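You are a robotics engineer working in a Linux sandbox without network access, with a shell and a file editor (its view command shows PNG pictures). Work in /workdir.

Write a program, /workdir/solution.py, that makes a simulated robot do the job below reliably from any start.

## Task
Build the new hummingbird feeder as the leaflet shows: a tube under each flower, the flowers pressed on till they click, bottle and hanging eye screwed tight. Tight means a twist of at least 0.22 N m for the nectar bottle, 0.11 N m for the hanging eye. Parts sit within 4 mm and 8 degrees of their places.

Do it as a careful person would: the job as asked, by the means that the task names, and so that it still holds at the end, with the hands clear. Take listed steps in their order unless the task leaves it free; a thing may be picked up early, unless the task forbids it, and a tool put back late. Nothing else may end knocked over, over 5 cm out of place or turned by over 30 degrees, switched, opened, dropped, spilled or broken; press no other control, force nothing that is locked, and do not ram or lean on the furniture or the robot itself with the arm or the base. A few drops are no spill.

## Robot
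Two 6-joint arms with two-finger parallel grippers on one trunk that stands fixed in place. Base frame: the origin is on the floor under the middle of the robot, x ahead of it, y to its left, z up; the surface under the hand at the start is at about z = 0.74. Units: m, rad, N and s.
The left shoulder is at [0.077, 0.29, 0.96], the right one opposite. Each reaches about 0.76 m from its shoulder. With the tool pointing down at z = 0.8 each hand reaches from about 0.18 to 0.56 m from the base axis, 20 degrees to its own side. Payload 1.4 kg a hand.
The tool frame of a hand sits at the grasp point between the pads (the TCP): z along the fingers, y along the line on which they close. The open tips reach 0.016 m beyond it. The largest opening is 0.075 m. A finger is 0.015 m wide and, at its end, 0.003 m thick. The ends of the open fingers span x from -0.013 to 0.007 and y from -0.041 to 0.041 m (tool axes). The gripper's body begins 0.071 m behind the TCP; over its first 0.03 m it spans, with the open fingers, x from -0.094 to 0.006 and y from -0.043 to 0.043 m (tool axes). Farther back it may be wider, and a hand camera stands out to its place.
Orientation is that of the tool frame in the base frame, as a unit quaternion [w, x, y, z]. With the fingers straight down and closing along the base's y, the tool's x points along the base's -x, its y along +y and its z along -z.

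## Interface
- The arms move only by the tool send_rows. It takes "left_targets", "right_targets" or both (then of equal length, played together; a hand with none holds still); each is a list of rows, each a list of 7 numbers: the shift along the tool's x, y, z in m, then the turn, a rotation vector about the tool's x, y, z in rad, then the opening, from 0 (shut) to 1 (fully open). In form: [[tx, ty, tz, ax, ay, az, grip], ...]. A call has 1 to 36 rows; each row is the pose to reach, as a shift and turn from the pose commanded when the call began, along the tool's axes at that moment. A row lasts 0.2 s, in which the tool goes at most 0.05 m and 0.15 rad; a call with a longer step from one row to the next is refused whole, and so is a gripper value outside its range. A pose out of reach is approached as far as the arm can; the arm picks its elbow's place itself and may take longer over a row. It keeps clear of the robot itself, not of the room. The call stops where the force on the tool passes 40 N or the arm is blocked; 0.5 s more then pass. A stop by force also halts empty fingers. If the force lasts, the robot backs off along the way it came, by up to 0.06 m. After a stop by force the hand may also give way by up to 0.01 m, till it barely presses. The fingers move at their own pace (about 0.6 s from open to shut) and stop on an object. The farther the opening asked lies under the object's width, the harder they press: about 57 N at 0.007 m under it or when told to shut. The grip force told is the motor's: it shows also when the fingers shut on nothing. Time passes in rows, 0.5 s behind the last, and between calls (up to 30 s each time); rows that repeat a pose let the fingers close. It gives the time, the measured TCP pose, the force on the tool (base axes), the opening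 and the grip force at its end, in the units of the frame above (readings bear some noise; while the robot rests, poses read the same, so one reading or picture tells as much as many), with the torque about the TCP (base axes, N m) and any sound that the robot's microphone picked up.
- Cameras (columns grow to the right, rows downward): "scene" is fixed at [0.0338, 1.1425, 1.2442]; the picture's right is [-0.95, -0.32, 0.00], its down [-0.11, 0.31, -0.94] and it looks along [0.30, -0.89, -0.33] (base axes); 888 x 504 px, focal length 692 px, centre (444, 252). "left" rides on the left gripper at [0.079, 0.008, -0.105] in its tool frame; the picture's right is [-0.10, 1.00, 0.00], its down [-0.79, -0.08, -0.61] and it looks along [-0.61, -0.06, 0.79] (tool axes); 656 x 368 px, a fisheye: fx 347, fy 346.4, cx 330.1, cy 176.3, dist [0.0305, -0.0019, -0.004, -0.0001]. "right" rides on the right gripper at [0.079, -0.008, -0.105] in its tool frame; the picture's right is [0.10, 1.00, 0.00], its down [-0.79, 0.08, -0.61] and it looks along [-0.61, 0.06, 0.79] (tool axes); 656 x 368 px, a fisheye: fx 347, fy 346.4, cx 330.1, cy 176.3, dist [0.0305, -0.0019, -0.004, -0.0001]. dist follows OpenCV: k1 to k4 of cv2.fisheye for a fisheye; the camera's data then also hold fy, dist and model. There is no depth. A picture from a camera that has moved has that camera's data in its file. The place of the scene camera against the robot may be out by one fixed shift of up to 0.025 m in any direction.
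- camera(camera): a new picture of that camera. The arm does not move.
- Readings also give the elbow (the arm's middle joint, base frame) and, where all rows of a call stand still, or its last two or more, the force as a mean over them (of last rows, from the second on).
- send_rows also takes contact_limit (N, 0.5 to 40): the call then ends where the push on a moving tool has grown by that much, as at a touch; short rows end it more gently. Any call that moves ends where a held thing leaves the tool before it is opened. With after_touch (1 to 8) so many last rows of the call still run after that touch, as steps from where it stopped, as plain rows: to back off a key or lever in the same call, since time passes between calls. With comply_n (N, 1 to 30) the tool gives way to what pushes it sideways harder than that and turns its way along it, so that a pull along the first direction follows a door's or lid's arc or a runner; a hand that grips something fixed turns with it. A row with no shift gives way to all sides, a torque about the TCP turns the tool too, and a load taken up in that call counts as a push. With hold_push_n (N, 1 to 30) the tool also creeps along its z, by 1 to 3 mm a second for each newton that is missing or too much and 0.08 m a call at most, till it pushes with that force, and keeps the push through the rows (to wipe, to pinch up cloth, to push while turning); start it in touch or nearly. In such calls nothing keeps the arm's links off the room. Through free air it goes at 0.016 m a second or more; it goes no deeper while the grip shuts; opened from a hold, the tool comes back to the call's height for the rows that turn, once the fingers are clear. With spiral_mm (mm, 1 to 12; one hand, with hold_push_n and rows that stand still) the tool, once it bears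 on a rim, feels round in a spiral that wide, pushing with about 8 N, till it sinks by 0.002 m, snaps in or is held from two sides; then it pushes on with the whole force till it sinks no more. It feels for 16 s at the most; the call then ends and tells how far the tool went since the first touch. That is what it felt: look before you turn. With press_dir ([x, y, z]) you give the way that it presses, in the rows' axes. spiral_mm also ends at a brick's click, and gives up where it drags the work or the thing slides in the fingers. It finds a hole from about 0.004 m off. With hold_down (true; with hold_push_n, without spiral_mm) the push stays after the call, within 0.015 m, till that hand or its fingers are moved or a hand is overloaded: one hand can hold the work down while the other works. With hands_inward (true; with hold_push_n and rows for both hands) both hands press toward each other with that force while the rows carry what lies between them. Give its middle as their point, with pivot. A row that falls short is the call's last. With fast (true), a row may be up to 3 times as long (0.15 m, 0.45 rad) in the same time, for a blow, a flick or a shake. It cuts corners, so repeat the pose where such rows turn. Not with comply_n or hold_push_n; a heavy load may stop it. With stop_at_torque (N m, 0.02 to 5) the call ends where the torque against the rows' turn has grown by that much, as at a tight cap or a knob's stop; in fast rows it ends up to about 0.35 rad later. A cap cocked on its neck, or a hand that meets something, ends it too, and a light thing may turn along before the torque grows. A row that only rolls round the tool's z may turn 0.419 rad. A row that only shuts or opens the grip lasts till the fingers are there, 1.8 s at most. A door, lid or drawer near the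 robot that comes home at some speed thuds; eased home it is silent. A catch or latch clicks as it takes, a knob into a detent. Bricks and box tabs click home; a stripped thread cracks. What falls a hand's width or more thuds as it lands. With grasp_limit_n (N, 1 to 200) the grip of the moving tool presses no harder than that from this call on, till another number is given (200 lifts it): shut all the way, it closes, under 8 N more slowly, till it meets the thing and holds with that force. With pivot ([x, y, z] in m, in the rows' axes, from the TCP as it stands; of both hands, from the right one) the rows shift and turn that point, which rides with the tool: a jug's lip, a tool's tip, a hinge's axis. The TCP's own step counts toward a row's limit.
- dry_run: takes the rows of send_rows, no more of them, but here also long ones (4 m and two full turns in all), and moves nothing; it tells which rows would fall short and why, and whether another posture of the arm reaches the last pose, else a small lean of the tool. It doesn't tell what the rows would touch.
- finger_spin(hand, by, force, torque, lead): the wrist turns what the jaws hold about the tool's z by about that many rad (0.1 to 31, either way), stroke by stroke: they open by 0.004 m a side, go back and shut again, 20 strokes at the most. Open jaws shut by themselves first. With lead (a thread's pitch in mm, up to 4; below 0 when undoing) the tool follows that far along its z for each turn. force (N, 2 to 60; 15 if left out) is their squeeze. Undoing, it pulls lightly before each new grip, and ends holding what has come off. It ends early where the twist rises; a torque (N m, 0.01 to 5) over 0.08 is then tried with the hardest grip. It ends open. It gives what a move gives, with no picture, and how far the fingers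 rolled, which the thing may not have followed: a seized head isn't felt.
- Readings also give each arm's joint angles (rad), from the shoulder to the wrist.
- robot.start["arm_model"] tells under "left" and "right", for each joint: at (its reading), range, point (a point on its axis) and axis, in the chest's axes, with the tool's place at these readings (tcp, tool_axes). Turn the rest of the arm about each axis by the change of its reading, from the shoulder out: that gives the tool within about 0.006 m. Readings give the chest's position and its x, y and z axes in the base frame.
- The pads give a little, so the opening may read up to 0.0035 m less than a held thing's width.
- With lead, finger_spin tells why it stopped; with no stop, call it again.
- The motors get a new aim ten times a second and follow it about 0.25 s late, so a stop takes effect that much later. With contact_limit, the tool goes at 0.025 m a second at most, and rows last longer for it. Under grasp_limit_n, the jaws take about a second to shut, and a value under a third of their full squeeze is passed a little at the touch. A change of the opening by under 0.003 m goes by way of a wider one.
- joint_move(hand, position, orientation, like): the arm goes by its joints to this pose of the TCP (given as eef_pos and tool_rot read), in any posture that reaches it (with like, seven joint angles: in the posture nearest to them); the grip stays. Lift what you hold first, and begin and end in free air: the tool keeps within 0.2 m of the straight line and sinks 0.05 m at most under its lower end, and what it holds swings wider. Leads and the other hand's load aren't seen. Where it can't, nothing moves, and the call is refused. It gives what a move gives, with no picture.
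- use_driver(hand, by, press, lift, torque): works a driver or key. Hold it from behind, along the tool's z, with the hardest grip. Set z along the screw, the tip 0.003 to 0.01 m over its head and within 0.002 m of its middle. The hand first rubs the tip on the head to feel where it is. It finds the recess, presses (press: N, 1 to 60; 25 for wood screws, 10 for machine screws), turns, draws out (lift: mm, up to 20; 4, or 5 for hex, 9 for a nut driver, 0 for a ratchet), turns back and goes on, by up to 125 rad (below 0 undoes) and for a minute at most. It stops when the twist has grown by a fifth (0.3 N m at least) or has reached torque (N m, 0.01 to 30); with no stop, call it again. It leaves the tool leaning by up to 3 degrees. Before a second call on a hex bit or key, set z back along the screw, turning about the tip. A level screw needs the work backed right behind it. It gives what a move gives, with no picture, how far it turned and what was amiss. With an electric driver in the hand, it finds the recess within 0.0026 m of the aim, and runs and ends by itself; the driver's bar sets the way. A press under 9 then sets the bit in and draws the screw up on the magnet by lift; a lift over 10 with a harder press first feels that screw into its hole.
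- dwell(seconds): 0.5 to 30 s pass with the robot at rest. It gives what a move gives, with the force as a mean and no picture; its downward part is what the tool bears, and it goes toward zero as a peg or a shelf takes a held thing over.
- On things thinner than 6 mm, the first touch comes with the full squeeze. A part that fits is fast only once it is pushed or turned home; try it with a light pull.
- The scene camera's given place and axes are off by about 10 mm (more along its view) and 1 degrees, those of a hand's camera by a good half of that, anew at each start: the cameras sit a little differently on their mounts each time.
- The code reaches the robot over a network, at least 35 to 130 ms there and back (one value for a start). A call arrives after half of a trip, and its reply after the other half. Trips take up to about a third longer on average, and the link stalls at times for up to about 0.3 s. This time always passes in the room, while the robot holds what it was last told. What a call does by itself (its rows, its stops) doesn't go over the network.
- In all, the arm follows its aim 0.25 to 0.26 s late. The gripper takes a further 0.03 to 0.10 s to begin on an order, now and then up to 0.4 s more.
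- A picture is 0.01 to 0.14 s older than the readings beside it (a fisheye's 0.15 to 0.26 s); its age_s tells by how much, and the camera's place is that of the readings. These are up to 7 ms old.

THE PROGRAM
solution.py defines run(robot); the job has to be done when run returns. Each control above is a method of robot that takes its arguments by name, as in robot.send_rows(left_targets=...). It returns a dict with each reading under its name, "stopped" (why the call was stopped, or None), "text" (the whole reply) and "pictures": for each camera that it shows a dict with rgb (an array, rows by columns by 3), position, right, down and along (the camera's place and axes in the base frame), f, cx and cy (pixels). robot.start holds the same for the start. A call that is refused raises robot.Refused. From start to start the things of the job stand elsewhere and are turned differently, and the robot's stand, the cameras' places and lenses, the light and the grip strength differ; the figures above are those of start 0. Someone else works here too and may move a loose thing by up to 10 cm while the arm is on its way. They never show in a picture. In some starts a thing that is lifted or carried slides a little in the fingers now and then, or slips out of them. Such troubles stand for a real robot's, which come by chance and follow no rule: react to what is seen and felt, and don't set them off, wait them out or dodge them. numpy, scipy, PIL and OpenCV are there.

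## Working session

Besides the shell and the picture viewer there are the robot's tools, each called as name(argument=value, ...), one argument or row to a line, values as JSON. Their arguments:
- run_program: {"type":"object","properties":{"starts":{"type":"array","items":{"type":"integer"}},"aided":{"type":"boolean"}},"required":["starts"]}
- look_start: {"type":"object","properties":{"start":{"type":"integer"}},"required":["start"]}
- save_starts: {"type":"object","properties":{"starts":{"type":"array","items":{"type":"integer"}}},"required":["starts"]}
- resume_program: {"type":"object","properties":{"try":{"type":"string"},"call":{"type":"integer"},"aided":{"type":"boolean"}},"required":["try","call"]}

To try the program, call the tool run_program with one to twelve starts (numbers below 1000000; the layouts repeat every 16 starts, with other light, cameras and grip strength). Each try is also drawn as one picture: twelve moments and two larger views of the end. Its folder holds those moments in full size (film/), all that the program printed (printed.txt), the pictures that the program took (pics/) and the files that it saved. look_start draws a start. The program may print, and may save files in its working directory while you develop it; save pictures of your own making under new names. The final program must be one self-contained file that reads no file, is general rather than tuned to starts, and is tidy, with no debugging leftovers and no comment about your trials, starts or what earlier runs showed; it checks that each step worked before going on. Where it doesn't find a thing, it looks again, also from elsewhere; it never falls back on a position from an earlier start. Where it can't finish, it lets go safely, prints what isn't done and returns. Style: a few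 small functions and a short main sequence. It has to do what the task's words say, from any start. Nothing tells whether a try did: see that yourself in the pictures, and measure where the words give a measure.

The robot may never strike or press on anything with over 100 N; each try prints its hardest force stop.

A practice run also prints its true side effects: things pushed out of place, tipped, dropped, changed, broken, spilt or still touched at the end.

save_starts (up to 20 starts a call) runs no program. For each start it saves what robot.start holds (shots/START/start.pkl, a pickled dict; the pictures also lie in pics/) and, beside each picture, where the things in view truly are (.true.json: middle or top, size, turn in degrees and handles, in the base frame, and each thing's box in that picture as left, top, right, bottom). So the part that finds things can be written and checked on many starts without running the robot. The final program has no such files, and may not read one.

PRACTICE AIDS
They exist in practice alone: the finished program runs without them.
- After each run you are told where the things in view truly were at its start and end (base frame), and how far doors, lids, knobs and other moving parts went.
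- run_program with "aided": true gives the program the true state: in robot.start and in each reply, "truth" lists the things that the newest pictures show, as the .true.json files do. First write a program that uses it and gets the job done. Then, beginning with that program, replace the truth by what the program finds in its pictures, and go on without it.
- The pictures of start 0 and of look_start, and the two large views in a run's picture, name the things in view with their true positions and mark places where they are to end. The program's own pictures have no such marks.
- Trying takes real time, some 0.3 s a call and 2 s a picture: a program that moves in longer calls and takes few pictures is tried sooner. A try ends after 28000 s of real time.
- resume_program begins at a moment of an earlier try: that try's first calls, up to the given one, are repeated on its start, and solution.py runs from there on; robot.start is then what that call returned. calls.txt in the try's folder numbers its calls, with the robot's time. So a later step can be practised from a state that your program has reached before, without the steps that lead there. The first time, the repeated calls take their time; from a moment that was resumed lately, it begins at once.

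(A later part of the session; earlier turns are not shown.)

```bash
cd /workdir && cat lib/p1_base.py lib/p2_shapes.py
```

```text
"""Builds the hummingbird feeder with two arms, guided by the hand cameras."""
from collections import namedtuple
from contextlib import suppress
from functools import reduce
from itertools import product

import cv2
import numpy as np
from numpy import pi
from numpy.linalg import inv, norm
from scipy.spatial.transform import Rotation

cv2.setNumThreads(1)


class Mishap(Exception):
    """A step did not work out."""


class Hopeless(Exception):
    """A step cannot be done at all."""


# ---------------------------------------------------------------- geometry

TABLE_Z = 0.74
FULL_OPENING = 0.075
PADS = np.array([0, 0, 0.009])
MM = 0.001


def rot(vector):
    return cv2.Rodrigues(np.array(vector, float))[0]


def rotvec(R):
    return Rotation.from_matrix(R[..., :3, :3]).as_rotvec()


def pose(position=(0, 0, 0), R=np.eye(3)):
    T = np.eye(4)
    T[:3, :3], T[:3, 3] = R, position
    return T


def at(x=0.0, y=0.0, z=0.0):
    return pose((x, y, z))


def turn(x=0.0, y=0.0, z=0.0):
    return pose(R=rot((x, y, z)))


def apply(T, points):
    """Points (n, 3) through one pose or a stack of poses."""
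    return np.asarray(points) @ np.swapaxes(T[..., :3, :3], -1, -2) + T[..., None, :3, 3]


def unit(v):
    return v / np.maximum(norm(v, axis=-1, keepdims=True), 1e-12)


def skew(v):
    return np.cross(np.eye(3), np.asarray(v)[..., None, :])


def wrap(angle, period=2 * pi):
    return (angle + period / 2) % period - period / 2


def heading(T):
    """The turn of a pose about the vertical."""
    return np.arctan2(T[1, 0] - T[0, 1], T[0, 0] + T[1, 1])


def upright(T):
    return at(*T[:3, 3]) @ turn(z=heading(T))


def lean(T):
    return np.arccos(np.clip(T[2, 2], -1, 1))


# ---------------------------------------------------------------- kinematics

SHOULDER = {'left': np.array([0.06, 0.3, 0.96]), 'right': np.array([0.06, -0.3, 0.96])}
AXES = np.array([[0, 0, 1], [0, 1, 0], [0, 1, 0], [0, 1, 0], [0, 0, -1], [1, 0, 0]], float)
LINKS = np.array([[0.02, 0, 0], [0, 0, 0.264], [0.245, 0, 0.06], [0.074, 0, 0], [0, 0, 0], [0.1663, 0, -0.044]])
Q_LOW = np.array([-2.58, -1.536, 0.035, -1.536, -1.536, -2.059])
Q_HIGH = np.array([2.58, 2.059, 3.054, 1.536, 1.536, 2.059])
FLANGE = rot((0, pi / 2, 0))
DOWN = turn(y=pi)


def chain(side, q):
    """The tool's pose, and a point and the direction of each joint's axis."""
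    p, R, points, axes = SHOULDER[side], np.eye(3), [], []
    for axis, angle, link in zip(AXES, q - np.array([0, 0, pi / 2, 0, 0, 0]), LINKS):
        points.append(p)
        axes.append(R @ axis)
        R = R @ rot(axis * angle)
        p = p + R @ link
    return pose(p, R @ FLANGE), np.array(points), np.array(axes)


def forward(side, q):
    return chain(side, q)[0]


def jacobian(side, q, point):
    """Shift of a point that rides with the tool, and the tool's turn, for each joint."""
    _, points, axes = chain(side, q)
    return np.vstack([np.cross(axes, point - points).T, axes.T])


def inverse(side, T):
    """Joint angles for one tool pose or a stack; NaN where it is too far."""
    R = T[..., :3, :3] @ FLANGE.T
    x, y, z = np.moveaxis(T[..., :3, 3] - R @ LINKS[5] - SHOULDER[side], -1, 0)
    swing = np.arctan2(y, x)
    c, s = np.cos(swing)[..., None], np.sin(swing)[..., None]
    ahead, aside = c * R[..., 0, :] + s * R[..., 1, :], c * R[..., 1, :] - s * R[..., 0, :]
    pitch = np.arctan2(-R[..., 2, 0], ahead[..., 0])
    r = np.hypot(x, y) - LINKS[0, 0] - LINKS[3, 0] * np.cos(pitch)
    z = z + LINKS[3, 0] * np.sin(pitch)
    upper, fore = norm(LINKS[1:3], axis=1)
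    bend = (r * r + z * z - upper ** 2 - fore ** 2) / (2 * upper * fore)
    bend = np.arccos(np.where(abs(bend) <= 1, bend, np.nan))
    shoulder = np.arctan2(r, z) - np.arctan2(fore * np.sin(bend), upper + fore * np.cos(bend))
    elbow = bend + np.arctan2(LINKS[2, 2], LINKS[2, 0])
    return np.stack([swing, shoulder, elbow, pitch - shoulder - elbow + pi / 2,
                     -np.arcsin(np.clip(aside[..., 0], -1, 1)), np.arctan2(-aside[..., 2], aside[..., 1])], -1)


def slack(q):
    """How far the joints are from their nearest limit."""
    return np.nan_to_num(np.minimum(q - Q_LOW, Q_HIGH - q).min(-1), nan=-1.0)


def read_joints(reply, side):
    """The joint readings, sharpened by the less noisy reading of the tool's pose."""
    q = np.array(reply[side + '_joint angles'], float)[[0, 1, 3, 4, 5, 6]] - [0, 0, 0, 0, pi / 2, 0]
    if side == 'left':
        q[[0, 4, 5]] *= -1
    T = forward(side, q)
    R = Rotation.from_quat(np.roll(reply[side + '_tool_rot'], -1)).as_matrix()
    error = np.r_[reply[side + '_eef_pos'] - T[:3, 3], rotvec(R @ T[:3, :3].T)]
    weight = np.repeat([7.0, 0.6], 3)
    J = jacobian(side, q, T[:3, 3]) * weight[:, None]
    return q + np.linalg.solve(J.T @ J + np.eye(6), J.T @ (error * weight))
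# ---------------------------------------------------------------- shapes (drawn in mm)

TABLE, WHITE, RED, YELLOW, GREEN, BLACK, BLUE, NAVY, BRASS, WOOD, GREY, GLASS, STEEL, SHADE, HIDDEN = range(15)
FIVE = [turn(z=k * 2 * pi / 5) for k in range(5)]


def arc(r, start=0.0, end=2 * pi, n=24):
    a = np.linspace(start, end, n, endpoint=abs(end - start) < 2 * pi)
    return np.c_[np.cos(a), np.sin(a)] * np.reshape(r, (-1, 1))


def rect(x0, x1, half):
    return np.array([[x0, -half], [x1, -half], [x1, half], [x0, half]], float)


def loft(colours, levels, T=np.eye(4)):
    """A surface through (outline, height) levels, with one colour or one for each band."""
    rings = np.array([np.c_[outline, np.full(len(outline), z)] for outline, z in levels])
    return np.broadcast_to(colours, len(levels) - 1), apply(T, rings)


def lathe(colours, profile, T=np.eye(4), n=24):
    return loft(colours, [(arc(r, n=n), z) for r, z in profile], T)


def slab(colour, outline, bottom, top, T=np.eye(4), hole=None):
    """A prism, with a dark hole in its top if one is given."""
    middle = outline * 0 + (outline if hole is None else hole).mean(0)
    levels = [(middle, bottom), (outline, bottom), (outline, top)]
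    if hole is None:
        return loft(colour, levels + [(middle, top)], T)
    return loft([colour] * 3 + [SHADE], levels + [(hole, top), (middle, top)], T)


def basin_pieces():
    lip = np.vstack([arc(77.5, 0.16, 1.097, 8), arc(73.5, 1.097, 0.16, 8)])
    return [lathe([SHADE, SHADE, WHITE, WHITE, WHITE, WHITE],
                  [(0, 0), (60, 0), (72.6, 13), (78, 28), (65.8, 28), (60, 5), (0, 5)], n=50),
            slab(WHITE, arc(9), 0, 65),
            *[slab(WHITE, rect(68, 112.7, 10.9), 0, 20.5, T, rect(100.4, 107.3, 6.5)) for T in FIVE],
            *[slab(WHITE, lip, 28, 34, T) for T in FIVE]]


def cover_pieces():
    edge = np.array([[30], [45], [58]]) * [np.cos(pi / 5), -np.sin(pi / 5)]
    half = np.vstack([[[15, -1]], arc(15, -pi / 5, 0, 1), edge, arc(71.4, -pi / 5, -0.136, 5), [[79.3, -9.7]]])
    sector = np.vstack([half, [[79.3, 0]], half[::-1] * [1, -1]])
    hole = unit(sector - [50, 0]) * 5 + [50, 0]
    return [slab(RED, sector, 0, 3, T, hole) for T in FIVE] + [slab(RED, arc(18.8), 0, 22, hole=arc(10.5))]


def flower_pieces():
    a = wrap(np.arange(40) * pi / 20, 2 * pi / 5)
    petals = arc(9.2 * np.cos(a) + np.sqrt(6.8 ** 2 - (9.2 * np.sin(a)) ** 2), n=40)
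    rings = [(arc(r, n=40), z) for r, z in ((0, 0), (7.5, 0), (11.2, 0), (11.2, 12.5))]
    return [loft([SHADE] + [YELLOW] * 5 + [RED],
                 rings + [(petals, 12.5), (petals, 18), (arc(3.8, n=40), 18), (petals * 0, 18.5)])]


def finger_pieces(sign):
    levels = [(-60, -90, 2, 25.74), (-47.88, -69.91, 1.8, 22.76), (-11.38, -29.31, 0.85, 7.58),
              (1.96, -17.19, 0.06, 5.18), (15.59, -5.05, 0.07, 2.77), (15.59, 6, 1, 1)]
    return [loft(GREY, [(np.array([[back, inner], [6, inner], [6, outer], [back, inner + 1]])[::sign] * [1, sign], z)
                        for z, back, inner, outer in levels])]


PIECES = {
    'basin': basin_pieces(),
    'cover': cover_pieces(),
    'flower': flower_pieces(),
    'tube': [lathe(WHITE, [(0, 0), (2.8, 0), (4.45, 1.8), (4.45, 20), (7.15, 20.5), (7.15, 31.5), (0, 31.7)], n=20)],
    'perch': [slab(GREEN, rect(-2.5, 2.5, 6.15), 0, 36),
              slab(GREEN, arc(3.85, n=16), -28, 28, at(z=37.4) @ turn(x=pi / 2))],
    'ring': [lathe(BLACK, [(14, 0), (17.9, 0), (17.9, 6.8), (10.25, 6.8), (10.25, 0), (14, 0)])],
    'bottle': [lathe([RED] * 3 + [GLASS] * 4 + [RED] * 2 + [STEEL] * 2,
                     [(0, 0), (16, 0), (16, 14), (15.4, 14), (28, 33), (28, 91.5), (22, 97.5), (19.5, 97.5),
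                      (19.5, 100), (2.8, 100), (2.8, 134.5), (0, 134.5)])],
    'moat': [lathe([BLUE, NAVY, BLUE, NAVY, NAVY, NAVY, BLUE, NAVY],
                   [(3.7, 0), (22.1, 0), (25.8, 23.4), (22.3, 23.4), (19, 3), (6.9, 3), (6.9, 26.5), (3.7, 26.5), (3.7, 0)])],
    'eye': [lathe(BRASS, [(0, 0), (7.4, 0), (7.4, 12), (0, 12)], n=16),
            lathe(BRASS, np.vstack([arc(2.5, n=10), arc(2.5, n=10)[:2]]) + [11.6, 0], at(z=26.3) @ turn(x=pi / 2))],
    'rack': [slab(WOOD, rect(-22, 22, 115.6), 0, 17.5)],
    'board': [slab(WOOD, rect(-34.8, 34.8, 74.3), 0, 11)],
    'finger': finger_pieces(1),
    'thumb': finger_pieces(-1),
    'palm': [slab(HIDDEN, rect(-94, 9, 70), -100, -56)],
}


class Mesh:
    """Coloured quads, the edges between them, and dots spread over the surface."""

    def __init__(self, pieces):
        corners, quads, colours, edges = [], [], [], []
        for colour, rings in pieces:
            levels, n = rings.shape[:2]
            a = sum(map(len, corners)) + np.arange(levels * n).reshape(-1, n)
            f = sum(map(len, quads)) + np.arange((levels - 1) * n).reshape(-1, n)
            b = np.roll(a, -1, 1)
            corners.append(rings.reshape(-1, 3) * MM)
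            quads.append(np.stack([a[:-1], b[:-1], b[1:], a[1:]], -1).reshape(-1, 4))
            colours.append(np.repeat(colour, n))
            edges.append(np.stack([a[1:-1], b[1:-1], f[:-1], f[1:]], -1).reshape(-1, 4))
            edges.append(np.stack([a[:-1], a[1:], np.roll(f, 1, 1), f], -1).reshape(-1, 4))
        self.corners, self.quads, self.colours, self.edges = map(np.concatenate, (corners, quads, colours, edges))
        q = self.corners[self.quads]
        self.normals, self.centres = np.cross(q[:, 2] - q[:, 0], q[:, 3] - q[:, 1]), q.mean(1)
        self.middle = (self.corners.min(0) + self.corners.max(0)) / 2 * [0, 0, 1]
        self.radius, self.girth = norm(self.corners - self.middle, axis=1).max(), norm(self.corners[:, :2], axis=1).max()
        area, rng = norm(self.normals, axis=1), np.random.default_rng(0)
        quad = rng.choice(len(q), 20000, p=area / area.sum())
        u, v = np.clip(rng.uniform(-0.15, 1.15, (2, len(quad), 1)), 0, 1)
        dots = (q[quad, 0] * u + q[quad, 1] * (1 - u)) * v + (q[quad, 3] * u + q[quad, 2] * (1 - u)) * (1 - v)
        thinned = np.sort(np.unique(dots // min(0.005, self.radius / 6), axis=0, return_index=True)[1])
        self.dots, self.dot_quads = dots[thinned], quad[thinned]

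    def facing(self, T):
        """Which quads face a camera that sees the mesh at pose T."""
        return ((self.centres + T[:3, 3] @ T[:3, :3]) * self.normals).sum(1) < -1e-15

    def cast(self, T, rays):
        """Depth and colour where the camera's rays meet the mesh."""
        depth, colour = np.full(len(rays), np.inf), np.zeros(len(rays))
        V = apply(T, self.corners)
        axis = unit(V.mean(0))
        near, front = np.flatnonzero(rays @ axis >= (unit(V) @ axis).min()), self.facing(T)
        if len(near) and front.any():
            a, b, c = V[np.vstack([self.quads[front][:, :3], self.quads[front][:, [0, 2, 3]]])].transpose(1, 0, 2)
            sides = np.cross([b, c, a], [c, a, b])
            volume = (a * sides[0]).sum(1)
            real = volume < -1e-15
            u, v, w = rays[near].astype('f') @ (sides[:, real] / volume[real, None]).astype('f').transpose(0, 2, 1)
            nearness = (u + v + w) * (np.minimum(np.minimum(u, v), w) >= -1e-3)
            depth[near] = 1 / np.maximum(nearness.max(1), 1e-9)
            colour[near] = np.tile(self.colours[front], 2)[real][nearness.argmax(1)]
        return depth, colour

    def contour(self, T):
        """Evenly spread points on silhouettes and colour borders, and the edges' directions there."""
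        front, (i, j, f, g) = self.facing(T), self.edges.T
        chosen = (front[f] != front[g]) | (front[f] & (self.colours[f] != self.colours[g]))
        a, b = self.corners[i[chosen]], self.corners[j[chosen]]
        ends = np.r_[0, np.cumsum(np.minimum(norm(project(apply(T, a)) - project(apply(T, b)), axis=1), 300))]
        step = np.clip(np.sqrt(ends[-1]) / 7, 2, 8)
        where = np.interp(np.arange(step / 2, ends[-1], step), ends, np.arange(len(ends)))
        a, b = a[where.astype(int)], b[where.astype(int)]
        return a + (b - a) * (where % 1)[:, None], unit(b - a)


MESH = {kind: Mesh(pieces) for kind, pieces in PIECES.items()}
```

```bash
cd /workdir && cat lib/p3_camera.py
```

```text
# ---------------------------------------------------------------- pictures

SIZE, CENTRE, FOCAL = np.array([656, 368]), np.array([330.1, 176.3]), np.array([347.0, 346.4])
FISHEYE = np.poly1d([-0.0001, -0.004, -0.0019, 0.0305, 1])
MOUNT = {side: at(0.0795, 0.008 * sign, -0.1055) @ turn(z=0.098 * sign) @ turn(y=-0.6585) @ turn(z=pi / 2)
         for side, sign in (('left', 1), ('right', -1))}

# Colours relative to the table's: mean (redness, blueness, brightness) and the lower triangle of the spread.
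PALETTE = [
#PALETTE
]
SHADES_LOW, SHADES_STEP, SHADES = np.array([-2.8, -3.6, -2.2]), np.array([0.1, 0.1, 0.12]), (62, 62, 28)
# By how many pixels a whole outline may show shifted (right, down) or swollen.
EDGE_BIAS = np.array([0.2, 0.2, 0.8])
Contour = namedtuple('Contour', 'points normals inside outside')
Match = namedtuple('Match', 'twist weight pull quality strict_quality')


def project(points):
    r = np.maximum(np.hypot(points[..., 0], points[..., 1]), 1e-9)
    angle = np.minimum(np.arctan2(r, points[..., 2]), 1.6)
    return points[..., :2] * (angle * FISHEYE(angle ** 2) / r)[..., None] * FOCAL + CENTRE


def pixel_rays(pixels):
    m = (pixels - CENTRE) / FOCAL
    angle = r = norm(m, axis=-1, keepdims=True)
    for _ in range(4):
        angle = r / FISHEYE(angle ** 2)
    return np.concatenate([unit(m) * np.sin(angle), np.cos(angle)], -1)


def sample(image, pixels):
    return cv2.remap(image, pixels.astype('f'), None, cv2.INTER_LINEAR, borderMode=cv2.BORDER_REPLICATE)


def fall(strips):
    """How much each strip's values drop across each of its places but the three at either end."""
    return np.lib.stride_tricks.sliding_window_view(strips, 7, 1) @ [0.25, 0.4, 0.35, 0, -0.35, -0.4, -0.25]


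def in_frame(pixels, border=4):
    return ((pixels > border) & (pixels < SIZE - 1 - border)).all(-1)


def colour_densities():
    """How likely each shade is under each colour."""
    shades = np.indices(SHADES).reshape(3, -1).T * SHADES_STEP + SHADES_LOW
    density = np.zeros((HIDDEN + 1, len(shades)), 'f')
    for colour, mean, triangle in PALETTE:
        spread = np.zeros((3, 3))
        spread[np.tril_indices(3)] = triangle
        distance = (((shades - mean) @ inv(spread).T) ** 2).sum(1)
        density[colour] += (1 + distance / 12) ** -7.5 / spread.diagonal().prod()
    return density


DENSITY = colour_densities()


def relative_shades(light):
    """Redness, blueness and brightness of each pixel against the table around it."""
    small = cv2.resize(light, None, fx=1 / 8, fy=1 / 8, interpolation=cv2.INTER_NEAREST)
    red, green, blue = small.transpose(2, 0, 1)
    table = (blue - red > 0.085) & (blue - red < 0.6) & (blue > green + 0.02) & (green > np.percentile(green, 75) - 0.4)
    weighted = np.dstack([small, np.ones_like(red)]) * (table[..., None] + np.float32(1e-4))
    around = cv2.GaussianBlur(weighted, (0, 0), 8) + 0.3 * weighted.mean((0, 1))
    red, green, blue = cv2.split(light - cv2.resize(around[..., :3] / around[..., 3:], tuple(SIZE)))
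    return np.arcsinh((red - green) / 0.15), np.arcsinh((blue - green) / 0.15), np.maximum(np.maximum(red, green), blue)


class Picture:
    """A hand camera's picture, with the means to find outlines of known colours in it."""

    def __init__(self, rgb):
        self.rgb = np.asarray(rgb, 'f')
        self.light = np.log(cv2.GaussianBlur(self.rgb, (0, 0), 0.6) + 8)
        cells = [((plane - low) / step + 0.5).astype(int)
                 for plane, low, step in zip(relative_shades(self.light), SHADES_LOW, SHADES_STEP)]
        self.shade = np.ravel_multi_index(cells, SHADES, mode='clip')

    def belief(self, pixels, colour, rival):
        """How surely the pixels have the colour rather than the rival's or the table's."""
        x, y = np.moveaxis(np.clip(pixels + 0.5, 0, SIZE - 1).astype(int), -1, 0)
        shade = self.shade[y, x]
        own = DENSITY[colour, shade]
        return own / (own + DENSITY[rival, shade] + 0.3 * DENSITY[TABLE, shade] + 0.03)

    def mask(self, colours, odds):
        """Where one of the colours is that many times as likely as any other."""
        own, other = DENSITY[list(colours)].max(0), np.delete(DENSITY, colours, 0).max(0)
        return ((own > odds * other) & (own > DENSITY[TABLE] * (TABLE not in colours) + 0.03))[self.shade].astype(np.uint8)

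    def likeness(self, mesh, T):
        """How well the colours agree where each of the poses T would show the mesh."""
        dots, quads = apply(T, mesh.dots[:200]), mesh.dot_quads[:200]
        front = (mesh.normals[quads] @ T[:, :3, :3].transpose(0, 2, 1) * dots).sum(2) < 0
        colours = mesh.colours[quads]
        weight = front / np.sqrt(np.bincount(colours)[colours])
        return (self.belief(project(dots), colours, WHITE * (colours != WHITE)) * weight).sum(1) / weight.sum(1)

    def edge_offsets(self, pixels, contour, reach):
        """How far along its normal the true edge lies from each pixel, how sharp it is, and whether its colours are right."""
        normals, steps = contour.normals[:, None], np.arange(-reach - 3, reach + 4)
        where = pixels[:, None] + normals * steps[:, None]
        drop = fall(self.belief(where, contour.inside[:, None], contour.outside[:, None]))
        best = (drop + 0.4 * np.tanh(4 * norm(fall(sample(self.light, where)), axis=2)) - 0.03 * abs(steps[3:-3])).argmax(1)
        offsets, fine = steps[3 + best].astype(float), np.arange(-2.5, 2.6, 0.5)
        for _ in range(2):
            strip = sample(self.rgb, pixels[:, None] + normals * (offsets[:, None] + fine)[..., None])
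            change = strip[:, -3:].mean(1) - strip[:, :3].mean(1)
            slope = np.maximum((np.diff(strip, axis=1) * change[:, None]).sum(2), 0) ** 2 + 1e-9
            offsets += slope @ (fine[1:] - 0.25) / slope.sum(1)
        contrast = norm(change, axis=1) / norm(strip.mean(1), axis=1)
        return offsets, np.clip(contrast * 10 - 0.6, 0, 1), drop.max(1) > 0.35

    def seek(self, pixels, flow, contour, root):
        """The twist, among many drawn from the expected spread, that lays the contour best on its colours."""
        some = slice(None, None, len(pixels) // 60 + 1)
        pixels, flow, (_, normals, inside, outside) = pixels[some], flow[some] @ root, (a[some] for a in contour)
        spread = np.sqrt((flow ** 2).sum((1, 2)).mean())
        draws = np.random.default_rng(0).normal(size=(int(np.clip(8 * spread ** 2, 60, 900)), 6))
        best, draws[0] = np.zeros(6), 0
        for tries in (draws * 1.3, draws[:150] * 0.4, draws[:100] * 0.15):
            tries = tries + best
            moved = pixels + (flow @ tries.T).transpose(2, 0, 1)
            within, beyond = moved - 2 * normals, moved + 2 * normals
            score = self.belief(within, inside, outside) - self.belief(beyond, inside, outside)
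            score += 0.4 * np.tanh(4 * norm(sample(self.light, within) - sample(self.light, beyond), axis=2))
            best = tries[(score.mean(1) - 0.004 * (tries ** 2).sum(1)).argmax()]
        return root @ best

    def match(self, contour, T, camera, covariance):
        """Fit the contour of a body at pose T to the picture; twists are about the base's origin."""
        points, view = apply(T, contour.points), inv(camera)
        pixels = project(apply(view, points))
        flow = np.stack([project(apply(view, points + d)) - pixels for d in np.eye(3) * 1e-6], -1) / 1e-6
        flow = np.concatenate([flow, -flow @ skew(points)], -1)
        J = np.c_[(flow * contour.normals[..., None]).sum(1), contour.normals, np.ones(len(points))]
        values, vectors = np.linalg.eigh(covariance)
        twist = self.seek(pixels, flow, contour, vectors * np.sqrt(np.maximum(values, 0)))
        for reach, sigma in ((5, 2.0), (3, 1.0), (2, 0.6)):
            offsets, sharp, coloured = self.edge_offsets(pixels + flow @ twist, contour, reach)
            weights = sharp * (0.3 + 0.7 * coloured) / (sigma ** 2 + offsets ** 2) / (1.5 + len(points) / 100)
            H, g = J.T @ (J * weights[:, None]), J.T @ (weights * (offsets + J[:, :6] @ twist))
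            common = H[:6, 6:] @ inv(H[6:, 6:] + np.diag(EDGE_BIAS ** -2))
            weight, pull = H[:6, :6] - common @ H[6:, :6], g[:6] - common @ g[6:]
            twist = covariance @ np.linalg.solve(np.eye(6) + weight @ covariance, pull)
        hits = sharp * np.exp(-(offsets / 1.5) ** 2)
        return Match(twist, weight, pull, np.mean(hits * (1 + coloured) / 2), np.mean(hits * coloured))


def cast(scene, pixels):
    """Index of the nearest (mesh, pose) under each pixel, its depth and its colour."""
    rays = pixel_rays(pixels)
    hits = np.array([mesh.cast(T, rays) for mesh, T in scene])
    nearest = hits[:, 0].argmin(0)
    depth, colour = hits[nearest, :, np.arange(len(rays))].T
    return np.where(depth < 9, nearest, -1), depth, np.where(depth < 9, colour, TABLE).astype(int)


def contours(wanted, others=()):
    """The visible contour of each wanted (mesh, pose in the camera), in the mesh's frame."""
    samples = []
    for k, (mesh, T) in enumerate(wanted):
        points, along = mesh.contour(T)
        keep = in_frame(project(apply(T, points)))
        samples.append((np.full(keep.sum(), k), points[keep], apply(T, points[keep]), along[keep] @ T[:3, :3].T))
    owner, points, seen, along = map(np.concatenate, zip(*samples))
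    pixels, distance = project(seen), norm(seen, axis=1)
    normals = unit(project(seen + along * 1e-5) - pixels)[:, ::-1] * [1, -1]
    probes = np.vstack([pixels + normals * step for step in (-2, -0.3, 0.3, 2)])
    body, depth, colour = (a.reshape(4, -1) for a in cast([*wanted, *others], probes))
    own = (body[1:3] == owner) & (abs(depth[1:3] - distance) < 0.008) & (colour[1:3] < SHADE)
    flip = own[1] & ~own[0]
    normals[flip], colour[:, flip] = -normals[flip], colour[::-1, flip]
    good = (own.any(0) & (colour[0] == colour[1]) & (colour[2] == colour[3]) & (colour[1] != colour[2])
            & (colour[2] != HIDDEN) & (depth[1:3].min(0) > distance - 0.008))
    return [Contour(*(a[good & (owner == k)] for a in (points, normals, colour[0], colour[3])))
            for k in range(len(wanted))]
```

```bash
cd /workdir && cat lib/p4_world.py
```

```text
# ---------------------------------------------------------------- what is where

# How many there are, the turn after which one looks the same (0: any), the tilts at which it can rest,
# and the patches by which it is spotted: colours, height on its axis and size in mm.
Kind = namedtuple('Kind', 'count period tilts patches')
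KINDS = {
    'basin': Kind(1, 2 * pi / 5, (0,), [((WHITE,), 22, 150)]),
    'cover': Kind(1, 2 * pi / 5, (0,), [((RED,), 5, 115)]),
    'bottle': Kind(1, 0, (0, pi / 2, 1.2, 0.85), [((GLASS,), 60, 60), ((RED,), 99, 26), ((RED,), 6, 22)]),
    'moat': Kind(1, 0, (0, pi, 1.41), [((BLUE, NAVY), 13, 47)]),
    'ring': Kind(1, 0, (0,), [((BLACK,), 3, 26)]),
    'perch': Kind(5, pi, (0, 1.54), [((GREEN,), 33, 25)]),
    'rack': Kind(2, pi, (0,), [((WOOD, GREEN), 12, 110)]),
    'board': Kind(1, pi, (0,), [((WOOD,), 6, 95)]),
    'flower': Kind(5, 2 * pi / 5, (0, pi, 1.3), [((YELLOW,), 12, 26)]),
    'eye': Kind(1, pi, (0, 1.72), [((BRASS, YELLOW), 20, 20)]),
    'tube': Kind(5, 0, (0, 1.43, pi), [((WHITE,), 19, 16)]),
}
WOODEN = ('rack', 'board')
CELL, MAP_CORNER, MAP_CELLS = 0.005, np.array([0.1, -0.8]), (170, 320)
MAP_POINTS = np.dstack([np.indices(MAP_CELLS).transpose(1, 2, 0) * CELL + MAP_CORNER, np.full(MAP_CELLS, TABLE_Z)])

# Spreads of a pose: shifts in mm, then turns in mrad.
STANDING, FALLEN = (3, 3, 0.1, 3, 3, 50), (3, 3, 2, 90, 90, 70)
IN_HAND, SEATED = (2, 2, 2, 40, 60, 40), (1.5, 1.5, 2, 20, 20, 30)
OFFSETS, PLAY = np.array([12, 15, 22, 40, 30, 45]) * MM, np.array([4, 3, 3, 5, 6, 6]) * MM
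# In the middle of its workspace the tool's position reads about right, whatever the joints' offsets.
Q_MIDDLE = np.array([0, 0.3, 1.8, 1.05, 0, 0])
MIDDLE = {side: forward(side, Q_MIDDLE)[:3, 3] for side in SHOULDER}


def adjoint(origin, R=np.eye(3)):
    """Takes a shift and a turn about the origin, in the axes R, to a twist about the base's origin."""
    return np.block([[R, skew(origin) @ R], [0 * R, R]])


def spread(sigmas, pivot=(0, 0, 0)):
    root = adjoint(pivot) * np.array(sigmas) * MM
    return root @ root.T


def twisted(T, twist):
    return pose(T[:3, 3] + twist[:3] + np.cross(twist[3:], T[:3, 3]), rot(twist[3:]) @ T[:3, :3])


def tipped(kind, tilt, yaw):
    """The turn of a part that has tipped over toward a heading; a flower then lies on two petals and the eye flat."""
    return turn(z=yaw) @ turn(y=tilt) @ turn(z={'flower': pi / 5, 'eye': pi / 2}.get(kind, 0))


def resting(kind, R, xy, floor=TABLE_Z):
    """The pose of a part that is turned by R and rests with its middle over xy."""
    return at(*(xy - R[:2, :3] @ MESH[kind].middle), floor - apply(R, MESH[kind].corners)[:, 2].min()) @ R


class Body:
    """A rigid thing whose pose on its parent (the table, a hand or the basin) is estimated."""

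    def __init__(self, world, kind, parent, T, sigmas, doubt=1.0):
        self.world, self.kind, self.mesh = world, kind, MESH.get(kind)
        self.cells = world.enrol(self, 6)
        self.seen, self.missed, self.quality, self.credit, self.fast = False, False, 0.0, 0, False
        self.put(parent, T, sigmas, doubt)

    def put(self, parent, T, sigmas, doubt=1.0, pivot=None):
        """Set the pose anew; sigmas tell how far a nudge may move it, doubt how much of that it is off now."""
        self.parent, self.T = parent, T.copy()
        middle = T[:3, :3] @ self.mesh.middle if self.mesh else np.zeros(3)
        self.nudge = spread(sigmas, middle if pivot is None else pivot - T[:3, 3])
        if self.kind in KINDS and not KINDS[self.kind].period:
            spin = np.r_[0, 0, 0, T[:3, 2]]
            across = np.eye(6) - np.outer(spin, spin)
            self.nudge = across @ self.nudge @ across
            x, y, _ = T[1, :3] if parent else np.cross([0, 0, 1], T[:3, 2]) @ T[:3, :3]
            self.T = T @ turn(z=np.arctan2(-x, y))
        self.world.P[self.cells] = self.world.P[:, self.cells] = 0
        self.loosen(doubt)

    def loosen(self, share):
        self.world.P[np.ix_(self.cells, self.cells)] += self.nudge * share ** 2

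    def pose(self):
        return self.parent.pose() @ self.T if self.parent else self.T.copy()

    def middle(self):
        return apply(self.pose(), [self.mesh.middle])[0]

    def dots(self):
        return apply(self.pose(), self.mesh.dots)

    def motion(self):
        """The body's twist for each error in the estimate."""
        A = self.parent.motion() if self.parent else np.zeros((6, len(self.world.P)))
        A[:, self.cells] = adjoint(self.pose()[:3, 3], self.pose()[:3, :3] @ self.T[:3, :3].T)
        return A

    def correct(self, change):
        self.T = pose(self.T[:3, 3] + change[:3], rot(change[3:]) @ self.T[:3, :3])


class Hand:
    """Where a tool truly is: the joint readings plus their estimated offsets and play."""

    def __init__(self, world, side, q, offsets, mount):
        self.world, self.side, self.q = world, side, q
        self.cells, self.error = world.enrol(self, 15), np.r_[offsets, np.zeros(9)]
        world.P[self.cells, self.cells] = np.r_[OFFSETS, PLAY, [0.003] * 3] ** 2
        self.camera = Body(world, 'camera', self, mount, (6, 4, 6, 8, 8, 8))
        self.parts = [Body(world, kind, self, np.eye(4), np.zeros(6)) for kind in ('finger', 'thumb', 'palm')]
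        self.setbacks = []
        self.moved(q, FULL_OPENING)

    def read(self, reply):
        self.moved(read_joints(reply, self.side), reply[self.side + '_width'])

    def moved(self, q, width):
        travel, play, P = abs(q - self.q), self.cells[6:12], self.world.P
        kept = np.exp(-travel * [12, 1, 1, 6, 12, 12] - 0.3 * travel.sum() - 0.01)
        P[play] *= kept[:, None]
        P[:, play] *= kept
        P[play, play] += (1 - kept ** 2) * PLAY ** 2
        self.q, self.width = q, width
        self.correct(np.r_[np.zeros(6), self.error[6:12] * (kept - 1), np.zeros(3)])
        for finger, sign in zip(self.parts, (1, -1)):
            finger.put(self, at(y=sign * self.width / 2), (0.3, 1.5, 0.3, 10, 2, 2), 0.3)

    def pose(self):
        return self.T

    def true_pose(self, q):
        return at(*self.shift) @ forward(self.side, q + self.error[:6] + self.error[6:12])

    def joints_for(self, T):
        return inverse(self.side, at(*-self.shift) @ T) - self.error[:6] - self.error[6:12]

    def motion(self):
        J, A = jacobian(self.side, self.q + self.error[:6], -self.shift), np.zeros((6, len(self.world.P)))
        A[:, self.cells] = np.c_[J, J, np.eye(6, 3)]
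        A[:3, self.cells[:6]] -= jacobian(self.side, Q_MIDDLE + self.error[:6], MIDDLE[self.side] - self.shift)[:3]
        return A

    def correct(self, change):
        self.error += change
        self.shift = self.error[12:] + MIDDLE[self.side] - forward(self.side, Q_MIDDLE + self.error[:6])[:3, 3]
        self.T = self.true_pose(self.q)


class World:
    """One Kalman filter over both arms' errors and every thing's pose, fed by outlines in the pictures."""

    def __init__(self, start):
        self.reset([(side, read_joints(start, side), np.zeros(6), MOUNT[side]) for side in SHOULDER])

    def start_over(self):
        """Forget everything, but begin from what has been learnt of the arms."""
        self.reset([(side, hand.q, hand.error[:6], hand.camera.T) for side, hand in self.hands.items()])

    def reset(self, hands):
        self.P, self.members, self.bare = np.zeros((280, 280)), [], np.zeros(MAP_CELLS, np.uint8)
        self.leeway = 0.0
        self.hands = {hand[0]: Hand(self, *hand) for hand in hands}

    def enrol(self, member, size):
        cells = np.setdiff1d(np.arange(len(self.P)), [cell for other in self.members for cell in other.cells])[:size]
        self.members.append(member)
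        return cells

    def forget(self, body):
        self.members = [member for member in self.members if member is not body]

    def things(self, *kinds):
        return [body for body in self.members if isinstance(body, Body) and body.kind in (kinds or KINDS)]

    def observe(self, hand, picture, search=()):
        """Correct the estimate by a picture; also look in it for missing things of the kinds in search."""
        self.track(picture, hand, hand.parts[:2])
        for body in self.things():
            body.seen = body.missed = False
        self.track(picture, hand, [body for body in self.in_view(hand) if body.kind in KINDS])
        if search:
            for kind in search:
                self.discover(picture, hand, kind)
            self.map_table(picture, hand)

    def in_view(self, hand):
        view, shown = inv(hand.camera.pose()), []
        for body in self.things():
            if in_frame(project(apply(view @ body.pose(), body.mesh.corners))).any():
                shown.append(body)
        return shown + hand.parts

    def scene(self, hand, bodies):
        view = inv(hand.camera.pose())
        return [(body.mesh, view @ body.pose()) for body in bodies]

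    def track(self, picture, hand, bodies):
        if not bodies:
            return
        others = [body for body in self.in_view(hand) if body not in bodies]
        found = zip(bodies, contours(self.scene(hand, bodies), self.scene(hand, others)))
        for body, contour in sorted(found, key=lambda pair: -len(pair[1].points) * pair[0].mesh.radius):
            if len(contour.points) >= 12:
                self.follow(picture, hand, body, contour)

    def follow(self, picture, hand, body, contour):
        """Fit one body; if it clearly lies farther off than the estimate allows, it has been nudged."""
        A = body.motion() - hand.camera.motion()
        expected, own = A @ self.P @ A.T, A[:, body.cells]
        match = picture.match(contour, body.pose(), hand.camera.pose(), expected + own @ body.nudge @ own.T)
        nudged = np.linalg.solve(np.eye(6) + match.weight @ expected, match.weight @ match.twist) @ match.twist > 25
        body.quality, body.seen = match.quality, match.quality > (0.58 if nudged else 0.43 if body.credit else 0.52)
        body.missed = not body.seen and len(contour.points) >= 30
        if body.seen:
            body.loosen(1.0 if nudged else 0.04)
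            if not body.credit and not body.parent:
                free = body.cells[[0, 1, 2, 5]]
                self.P[free, free] += [0.1, 0.1, 1e-4 * (body.kind in ('bottle', 'eye')), 0.1 * (body.nudge[5, 5] > 1e-4)]
            body.credit = min(body.credit + 1, 2)
            self.absorb(A, match.weight, match.pull)
        elif body.kind in KINDS:
            pixels = project(apply(inv(hand.camera.pose()) @ body.pose(), contour.points)) - 2 * contour.normals
            if picture.belief(pixels, contour.outside, contour.inside).mean() > 0.3 or body.credit < 2:
                body.credit = max(body.credit - 1, 0)
            if not body.credit and not body.parent and not body.fast:
                self.forget(body)
        return match

    def absorb(self, A, weight, pull):
        PA = self.P @ A.T
        gain = PA @ inv(np.eye(len(A)) + weight @ A @ PA)
        self.P -= gain @ weight @ PA.T
        self.P = (self.P + self.P.T) / 2
        for member in self.members:
            member.correct(gain[member.cells] @ pull)

    def touch(self, body, host, gap):
        """Correct the estimate by a contact that was felt where it had a gap under the body's foot."""
        A = inv(adjoint(body.pose()[:3, 3]))[2:3] @ (body.motion() - host.motion())
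        weight = np.array([[0.0006 ** -2]])
        self.absorb(A, weight, -gap * weight[0])

    def riders(self, parent):
        return [body for body in self.things() if body.parent is parent]

    def blobs(self, picture, hand, kind):
        """Viewing rays to the kind's patches that no known thing explains, each with the patch's height."""
        camera, unexplained = hand.camera.pose(), np.ones(SIZE[::-1], np.uint8)
        for body in self.in_view(hand):
            for _, rings in PIECES[body.kind] if (body.kind in WOODEN) == (kind in WOODEN) else ():
                pixels = project(apply(inv(camera) @ body.pose(), rings.reshape(-1, 3) * MM))
                hull = cv2.convexHull(pixels.round().astype(np.int32))
                cv2.polylines(cv2.fillConvexPoly(unexplained, hull, 0), [hull], True, 0, 3)
        for colours, height, size in KINDS[kind].patches:
            tried = []
            for odds in (0.3, 3):
                mask = cv2.morphologyEx(picture.mask(colours, odds) & unexplained, cv2.MORPH_OPEN, np.ones((2, 2)))
                _, _, stats, centres = cv2.connectedComponentsWithStats(cv2.morphologyEx(mask, cv2.MORPH_CLOSE, np.ones((3, 3))))
                for area, ray in zip(stats[1:, 4], pixel_rays(centres[1:]) @ camera[:3, :3].T):
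                    distance = (TABLE_Z + min(height, 50) * MM - camera[2, 3]) / min(ray[2], -1e-3)
                    x, y, _ = camera[:3, 3] + ray * distance
                    fits = 0.55 < np.sqrt(area) * distance / FOCAL[0] / (size * MM) < 1.6
                    if fits and area > 50 and 0.13 < x < 0.85 and abs(y) < 0.75 and all(norm(ray - r) > 0.01 for r in tried):
                        tried.append(ray)
                        yield ray, height * MM

    def floor_under(self, kind, tilt, xy):
        if kind == 'perch' and tilt < 0.1:
            return TABLE_Z + 0.004
        for other in self.things('cover') + self.things('basin', *WOODEN) if MESH[kind].radius < 0.04 else ():
            top, (x, y, _) = other.mesh.corners.max(0), apply(inv(other.pose()), [[*xy, TABLE_Z]])[0]
            if other.kind in WOODEN and abs(x) < top[0] and abs(y) < top[1]:
                return TABLE_Z + top[2]
            if other.kind not in WOODEN and np.hypot(x, y) < 0.075:
                return other.pose()[2, 3] + 0.004
        return TABLE_Z

    def rest_on_ray(self, kind, R, eye, ray, height):
        """The pose, turned by R, that rests on what is under it and has the point at this height of its axis on the ray."""
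        floor, T = TABLE_Z, resting(kind, R, 0, 0)
        point = apply(T, [[0, 0, height]])[0]
        for _ in range(2):
            xy = (eye + ray * (floor + point[2] - eye[2]) / ray[2] - point)[:2]
            floor = self.floor_under(kind, lean(T), xy)
        return at(*xy, floor) @ T

    def guesses(self, picture, camera, kind, tilt, ray, height):
        period = KINDS[kind].period if tilt in (0, pi) else 2 * pi
        yaws = np.arange(0, period - 0.01, pi / 10) if period else [0]
        poses = np.array([self.rest_on_ray(kind, tipped(kind, tilt, yaw), camera[:3, 3], ray, height) for yaw in yaws])
        likeness = picture.likeness(MESH[kind], inv(camera) @ poses)
        return [poses[k] for k in np.argsort(-likeness)[:4] if likeness[k] > 0.3]

    def best_fit(self, picture, hand, mesh, poses, sigmas, gone=()):
        """Fit rough guesses to the picture, keep refining the best, and give its quality and pose."""
        camera, others = hand.camera.pose(), ()
        A = inv(adjoint(poses[0][:3, 3])) @ hand.camera.motion()
        sigmas = np.hypot(sigmas, np.sqrt(np.diag(A @ self.P @ A.T)) / MM)
        for scale, keep in ((1.0, 3), (0.5, 1), (0.25, 1)):
            fits = []
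            for T in poses:
                contour, = contours([(mesh, inv(camera) @ T)], others)
                if len(contour.points) >= 16:
                    middle = apply(T, [mesh.middle])[0]
                    doubt = spread([3 + 200 * mesh.radius] * 2 + [1, *sigmas[3:5], 200], middle)
                    doubt[:3, :3] += np.outer(*[unit(middle - camera[:3, 3]) * sigmas[2] * MM] * 2)
                    match = picture.match(contour, T, camera, doubt * scale ** 2)
                    fits.append((match.strict_quality, twisted(T, match.twist)))
            fits = sorted(fits, key=lambda fit: -fit[0])[:keep]
            if not fits or fits[0][0] < 0.25:
                return 0, None
            poses, others = [T for _, T in fits], self.scene(hand, [body for body in self.in_view(hand) if body not in gone])
        return fits[0]

    def discover(self, picture, hand, kind):
        """Try each resting pose of a missing kind on each unexplained patch, and admit what fits."""
        for ray, height in self.blobs(picture, hand, kind) if self.lacks(kind) else ():
            best = 0.55, None, 0
            for tilt in KINDS[kind].tilts if self.lacks(kind) else ():
                poses = self.guesses(picture, hand.camera.pose(), kind, tilt, ray, height) if best[0] < 0.85 else []
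                if poses:
                    quality, T = self.best_fit(picture, hand, MESH[kind], poses, FALLEN if tilt % pi else STANDING)
                    best = max(best, (quality - 0.08 * bool(tilt), T, tilt), key=lambda fit: fit[0])
            if best[1] is not None:
                self.admit(picture, hand, kind, *best[1:])

    def relocate(self, picture, hand, basin):
        """Look for a basin that has been moved, with all that it carries, around where it was."""
        riders, steps, view = self.riders(basin), np.arange(-0.12, 0.121, 0.01), inv(hand.camera.pose())
        top = next((body for body in riders if body.kind == 'cover'), basin)
        poses = np.array([at(x, y) @ top.pose() for x, y in product(steps, steps)])
        guess = poses[picture.likeness(top.mesh, view @ poses).argmax()]
        poses = [guess @ turn(z=yaw) for yaw in np.linspace(-0.5, 0.5, 5)]
        quality, T = self.best_fit(picture, hand, top.mesh, poses, STANDING, [basin] + riders)
        if quality > 0.5:
            yaw = heading(basin.T) + wrap(heading(T) - heading(guess), 2 * pi / 5)
            poses = at(*T[:2, 3], TABLE_Z) @ turn(z=yaw) @ FIVE
            likeness = sum((picture.likeness(body.mesh, view @ poses @ body.T) for body in riders), 0.2 * np.eye(5)[0])
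            basin.put(None, poses[likeness.argmax()], STANDING)
            basin.credit = 0
            self.track(picture, hand, [basin] + riders)

    def refit(self, picture, hand, body):
        """Look for a held part that has slid or swung in the fingers."""
        poses = [hand.T @ at(*PADS) @ turn(y=angle) @ at(*-PADS) @ body.T for angle in np.linspace(-1.2, 1.2, 9)]
        quality, T = self.best_fit(picture, hand, body.mesh, poses, FALLEN, [body])
        if quality > 0.45:
            body.put(hand, inv(hand.T) @ T, IN_HAND, 1.0, PADS)
            self.track(picture, hand, [body])

    def probe(self, picture, hand, kind, parent, T):
        """Admit a missing part if the picture clearly shows one at this pose."""
        if self.lacks(kind) and self.vacant(kind, T):
            body = Body(self, kind, parent, inv(parent.pose()) @ T, SEATED)
            self.track(picture, hand, [body])
            if body.quality < 0.7:
                self.forget(body)

    def vacant(self, kind, T):
        return all(norm((other.pose() - T)[:3, 3]) > 0.013 for other in self.things(kind))

    def lacks(self, kind):
        return len(self.things(kind)) < KINDS[kind].count

    def admit(self, picture, hand, kind, T, tilt):
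        middle, eye = apply(T, [MESH[kind].middle])[0], hand.camera.pose()[:3, 3]
        R = pose(R=T[:3, :3]) if tilt % pi else turn(z=heading(T @ turn(y=-tilt))) @ turn(y=tilt)
        T = self.rest_on_ray(kind, R, eye, middle - eye, MESH[kind].middle[2])
        if self.vacant(kind, T):
            self.track(picture, hand, [Body(self, kind, None, T, FALLEN if tilt % pi else STANDING)])

    def map_table(self, picture, hand):
        """Mark the places where the bare table shows."""
        pixels = project(apply(inv(hand.camera.pose()), MAP_POINTS)).astype('f')
        table = cv2.erode(picture.mask([TABLE], 1), np.ones((3, 3)))
        self.bare |= cv2.morphologyEx(cv2.remap(table, pixels, None, cv2.INTER_NEAREST), cv2.MORPH_OPEN, np.ones((3, 3)))
```

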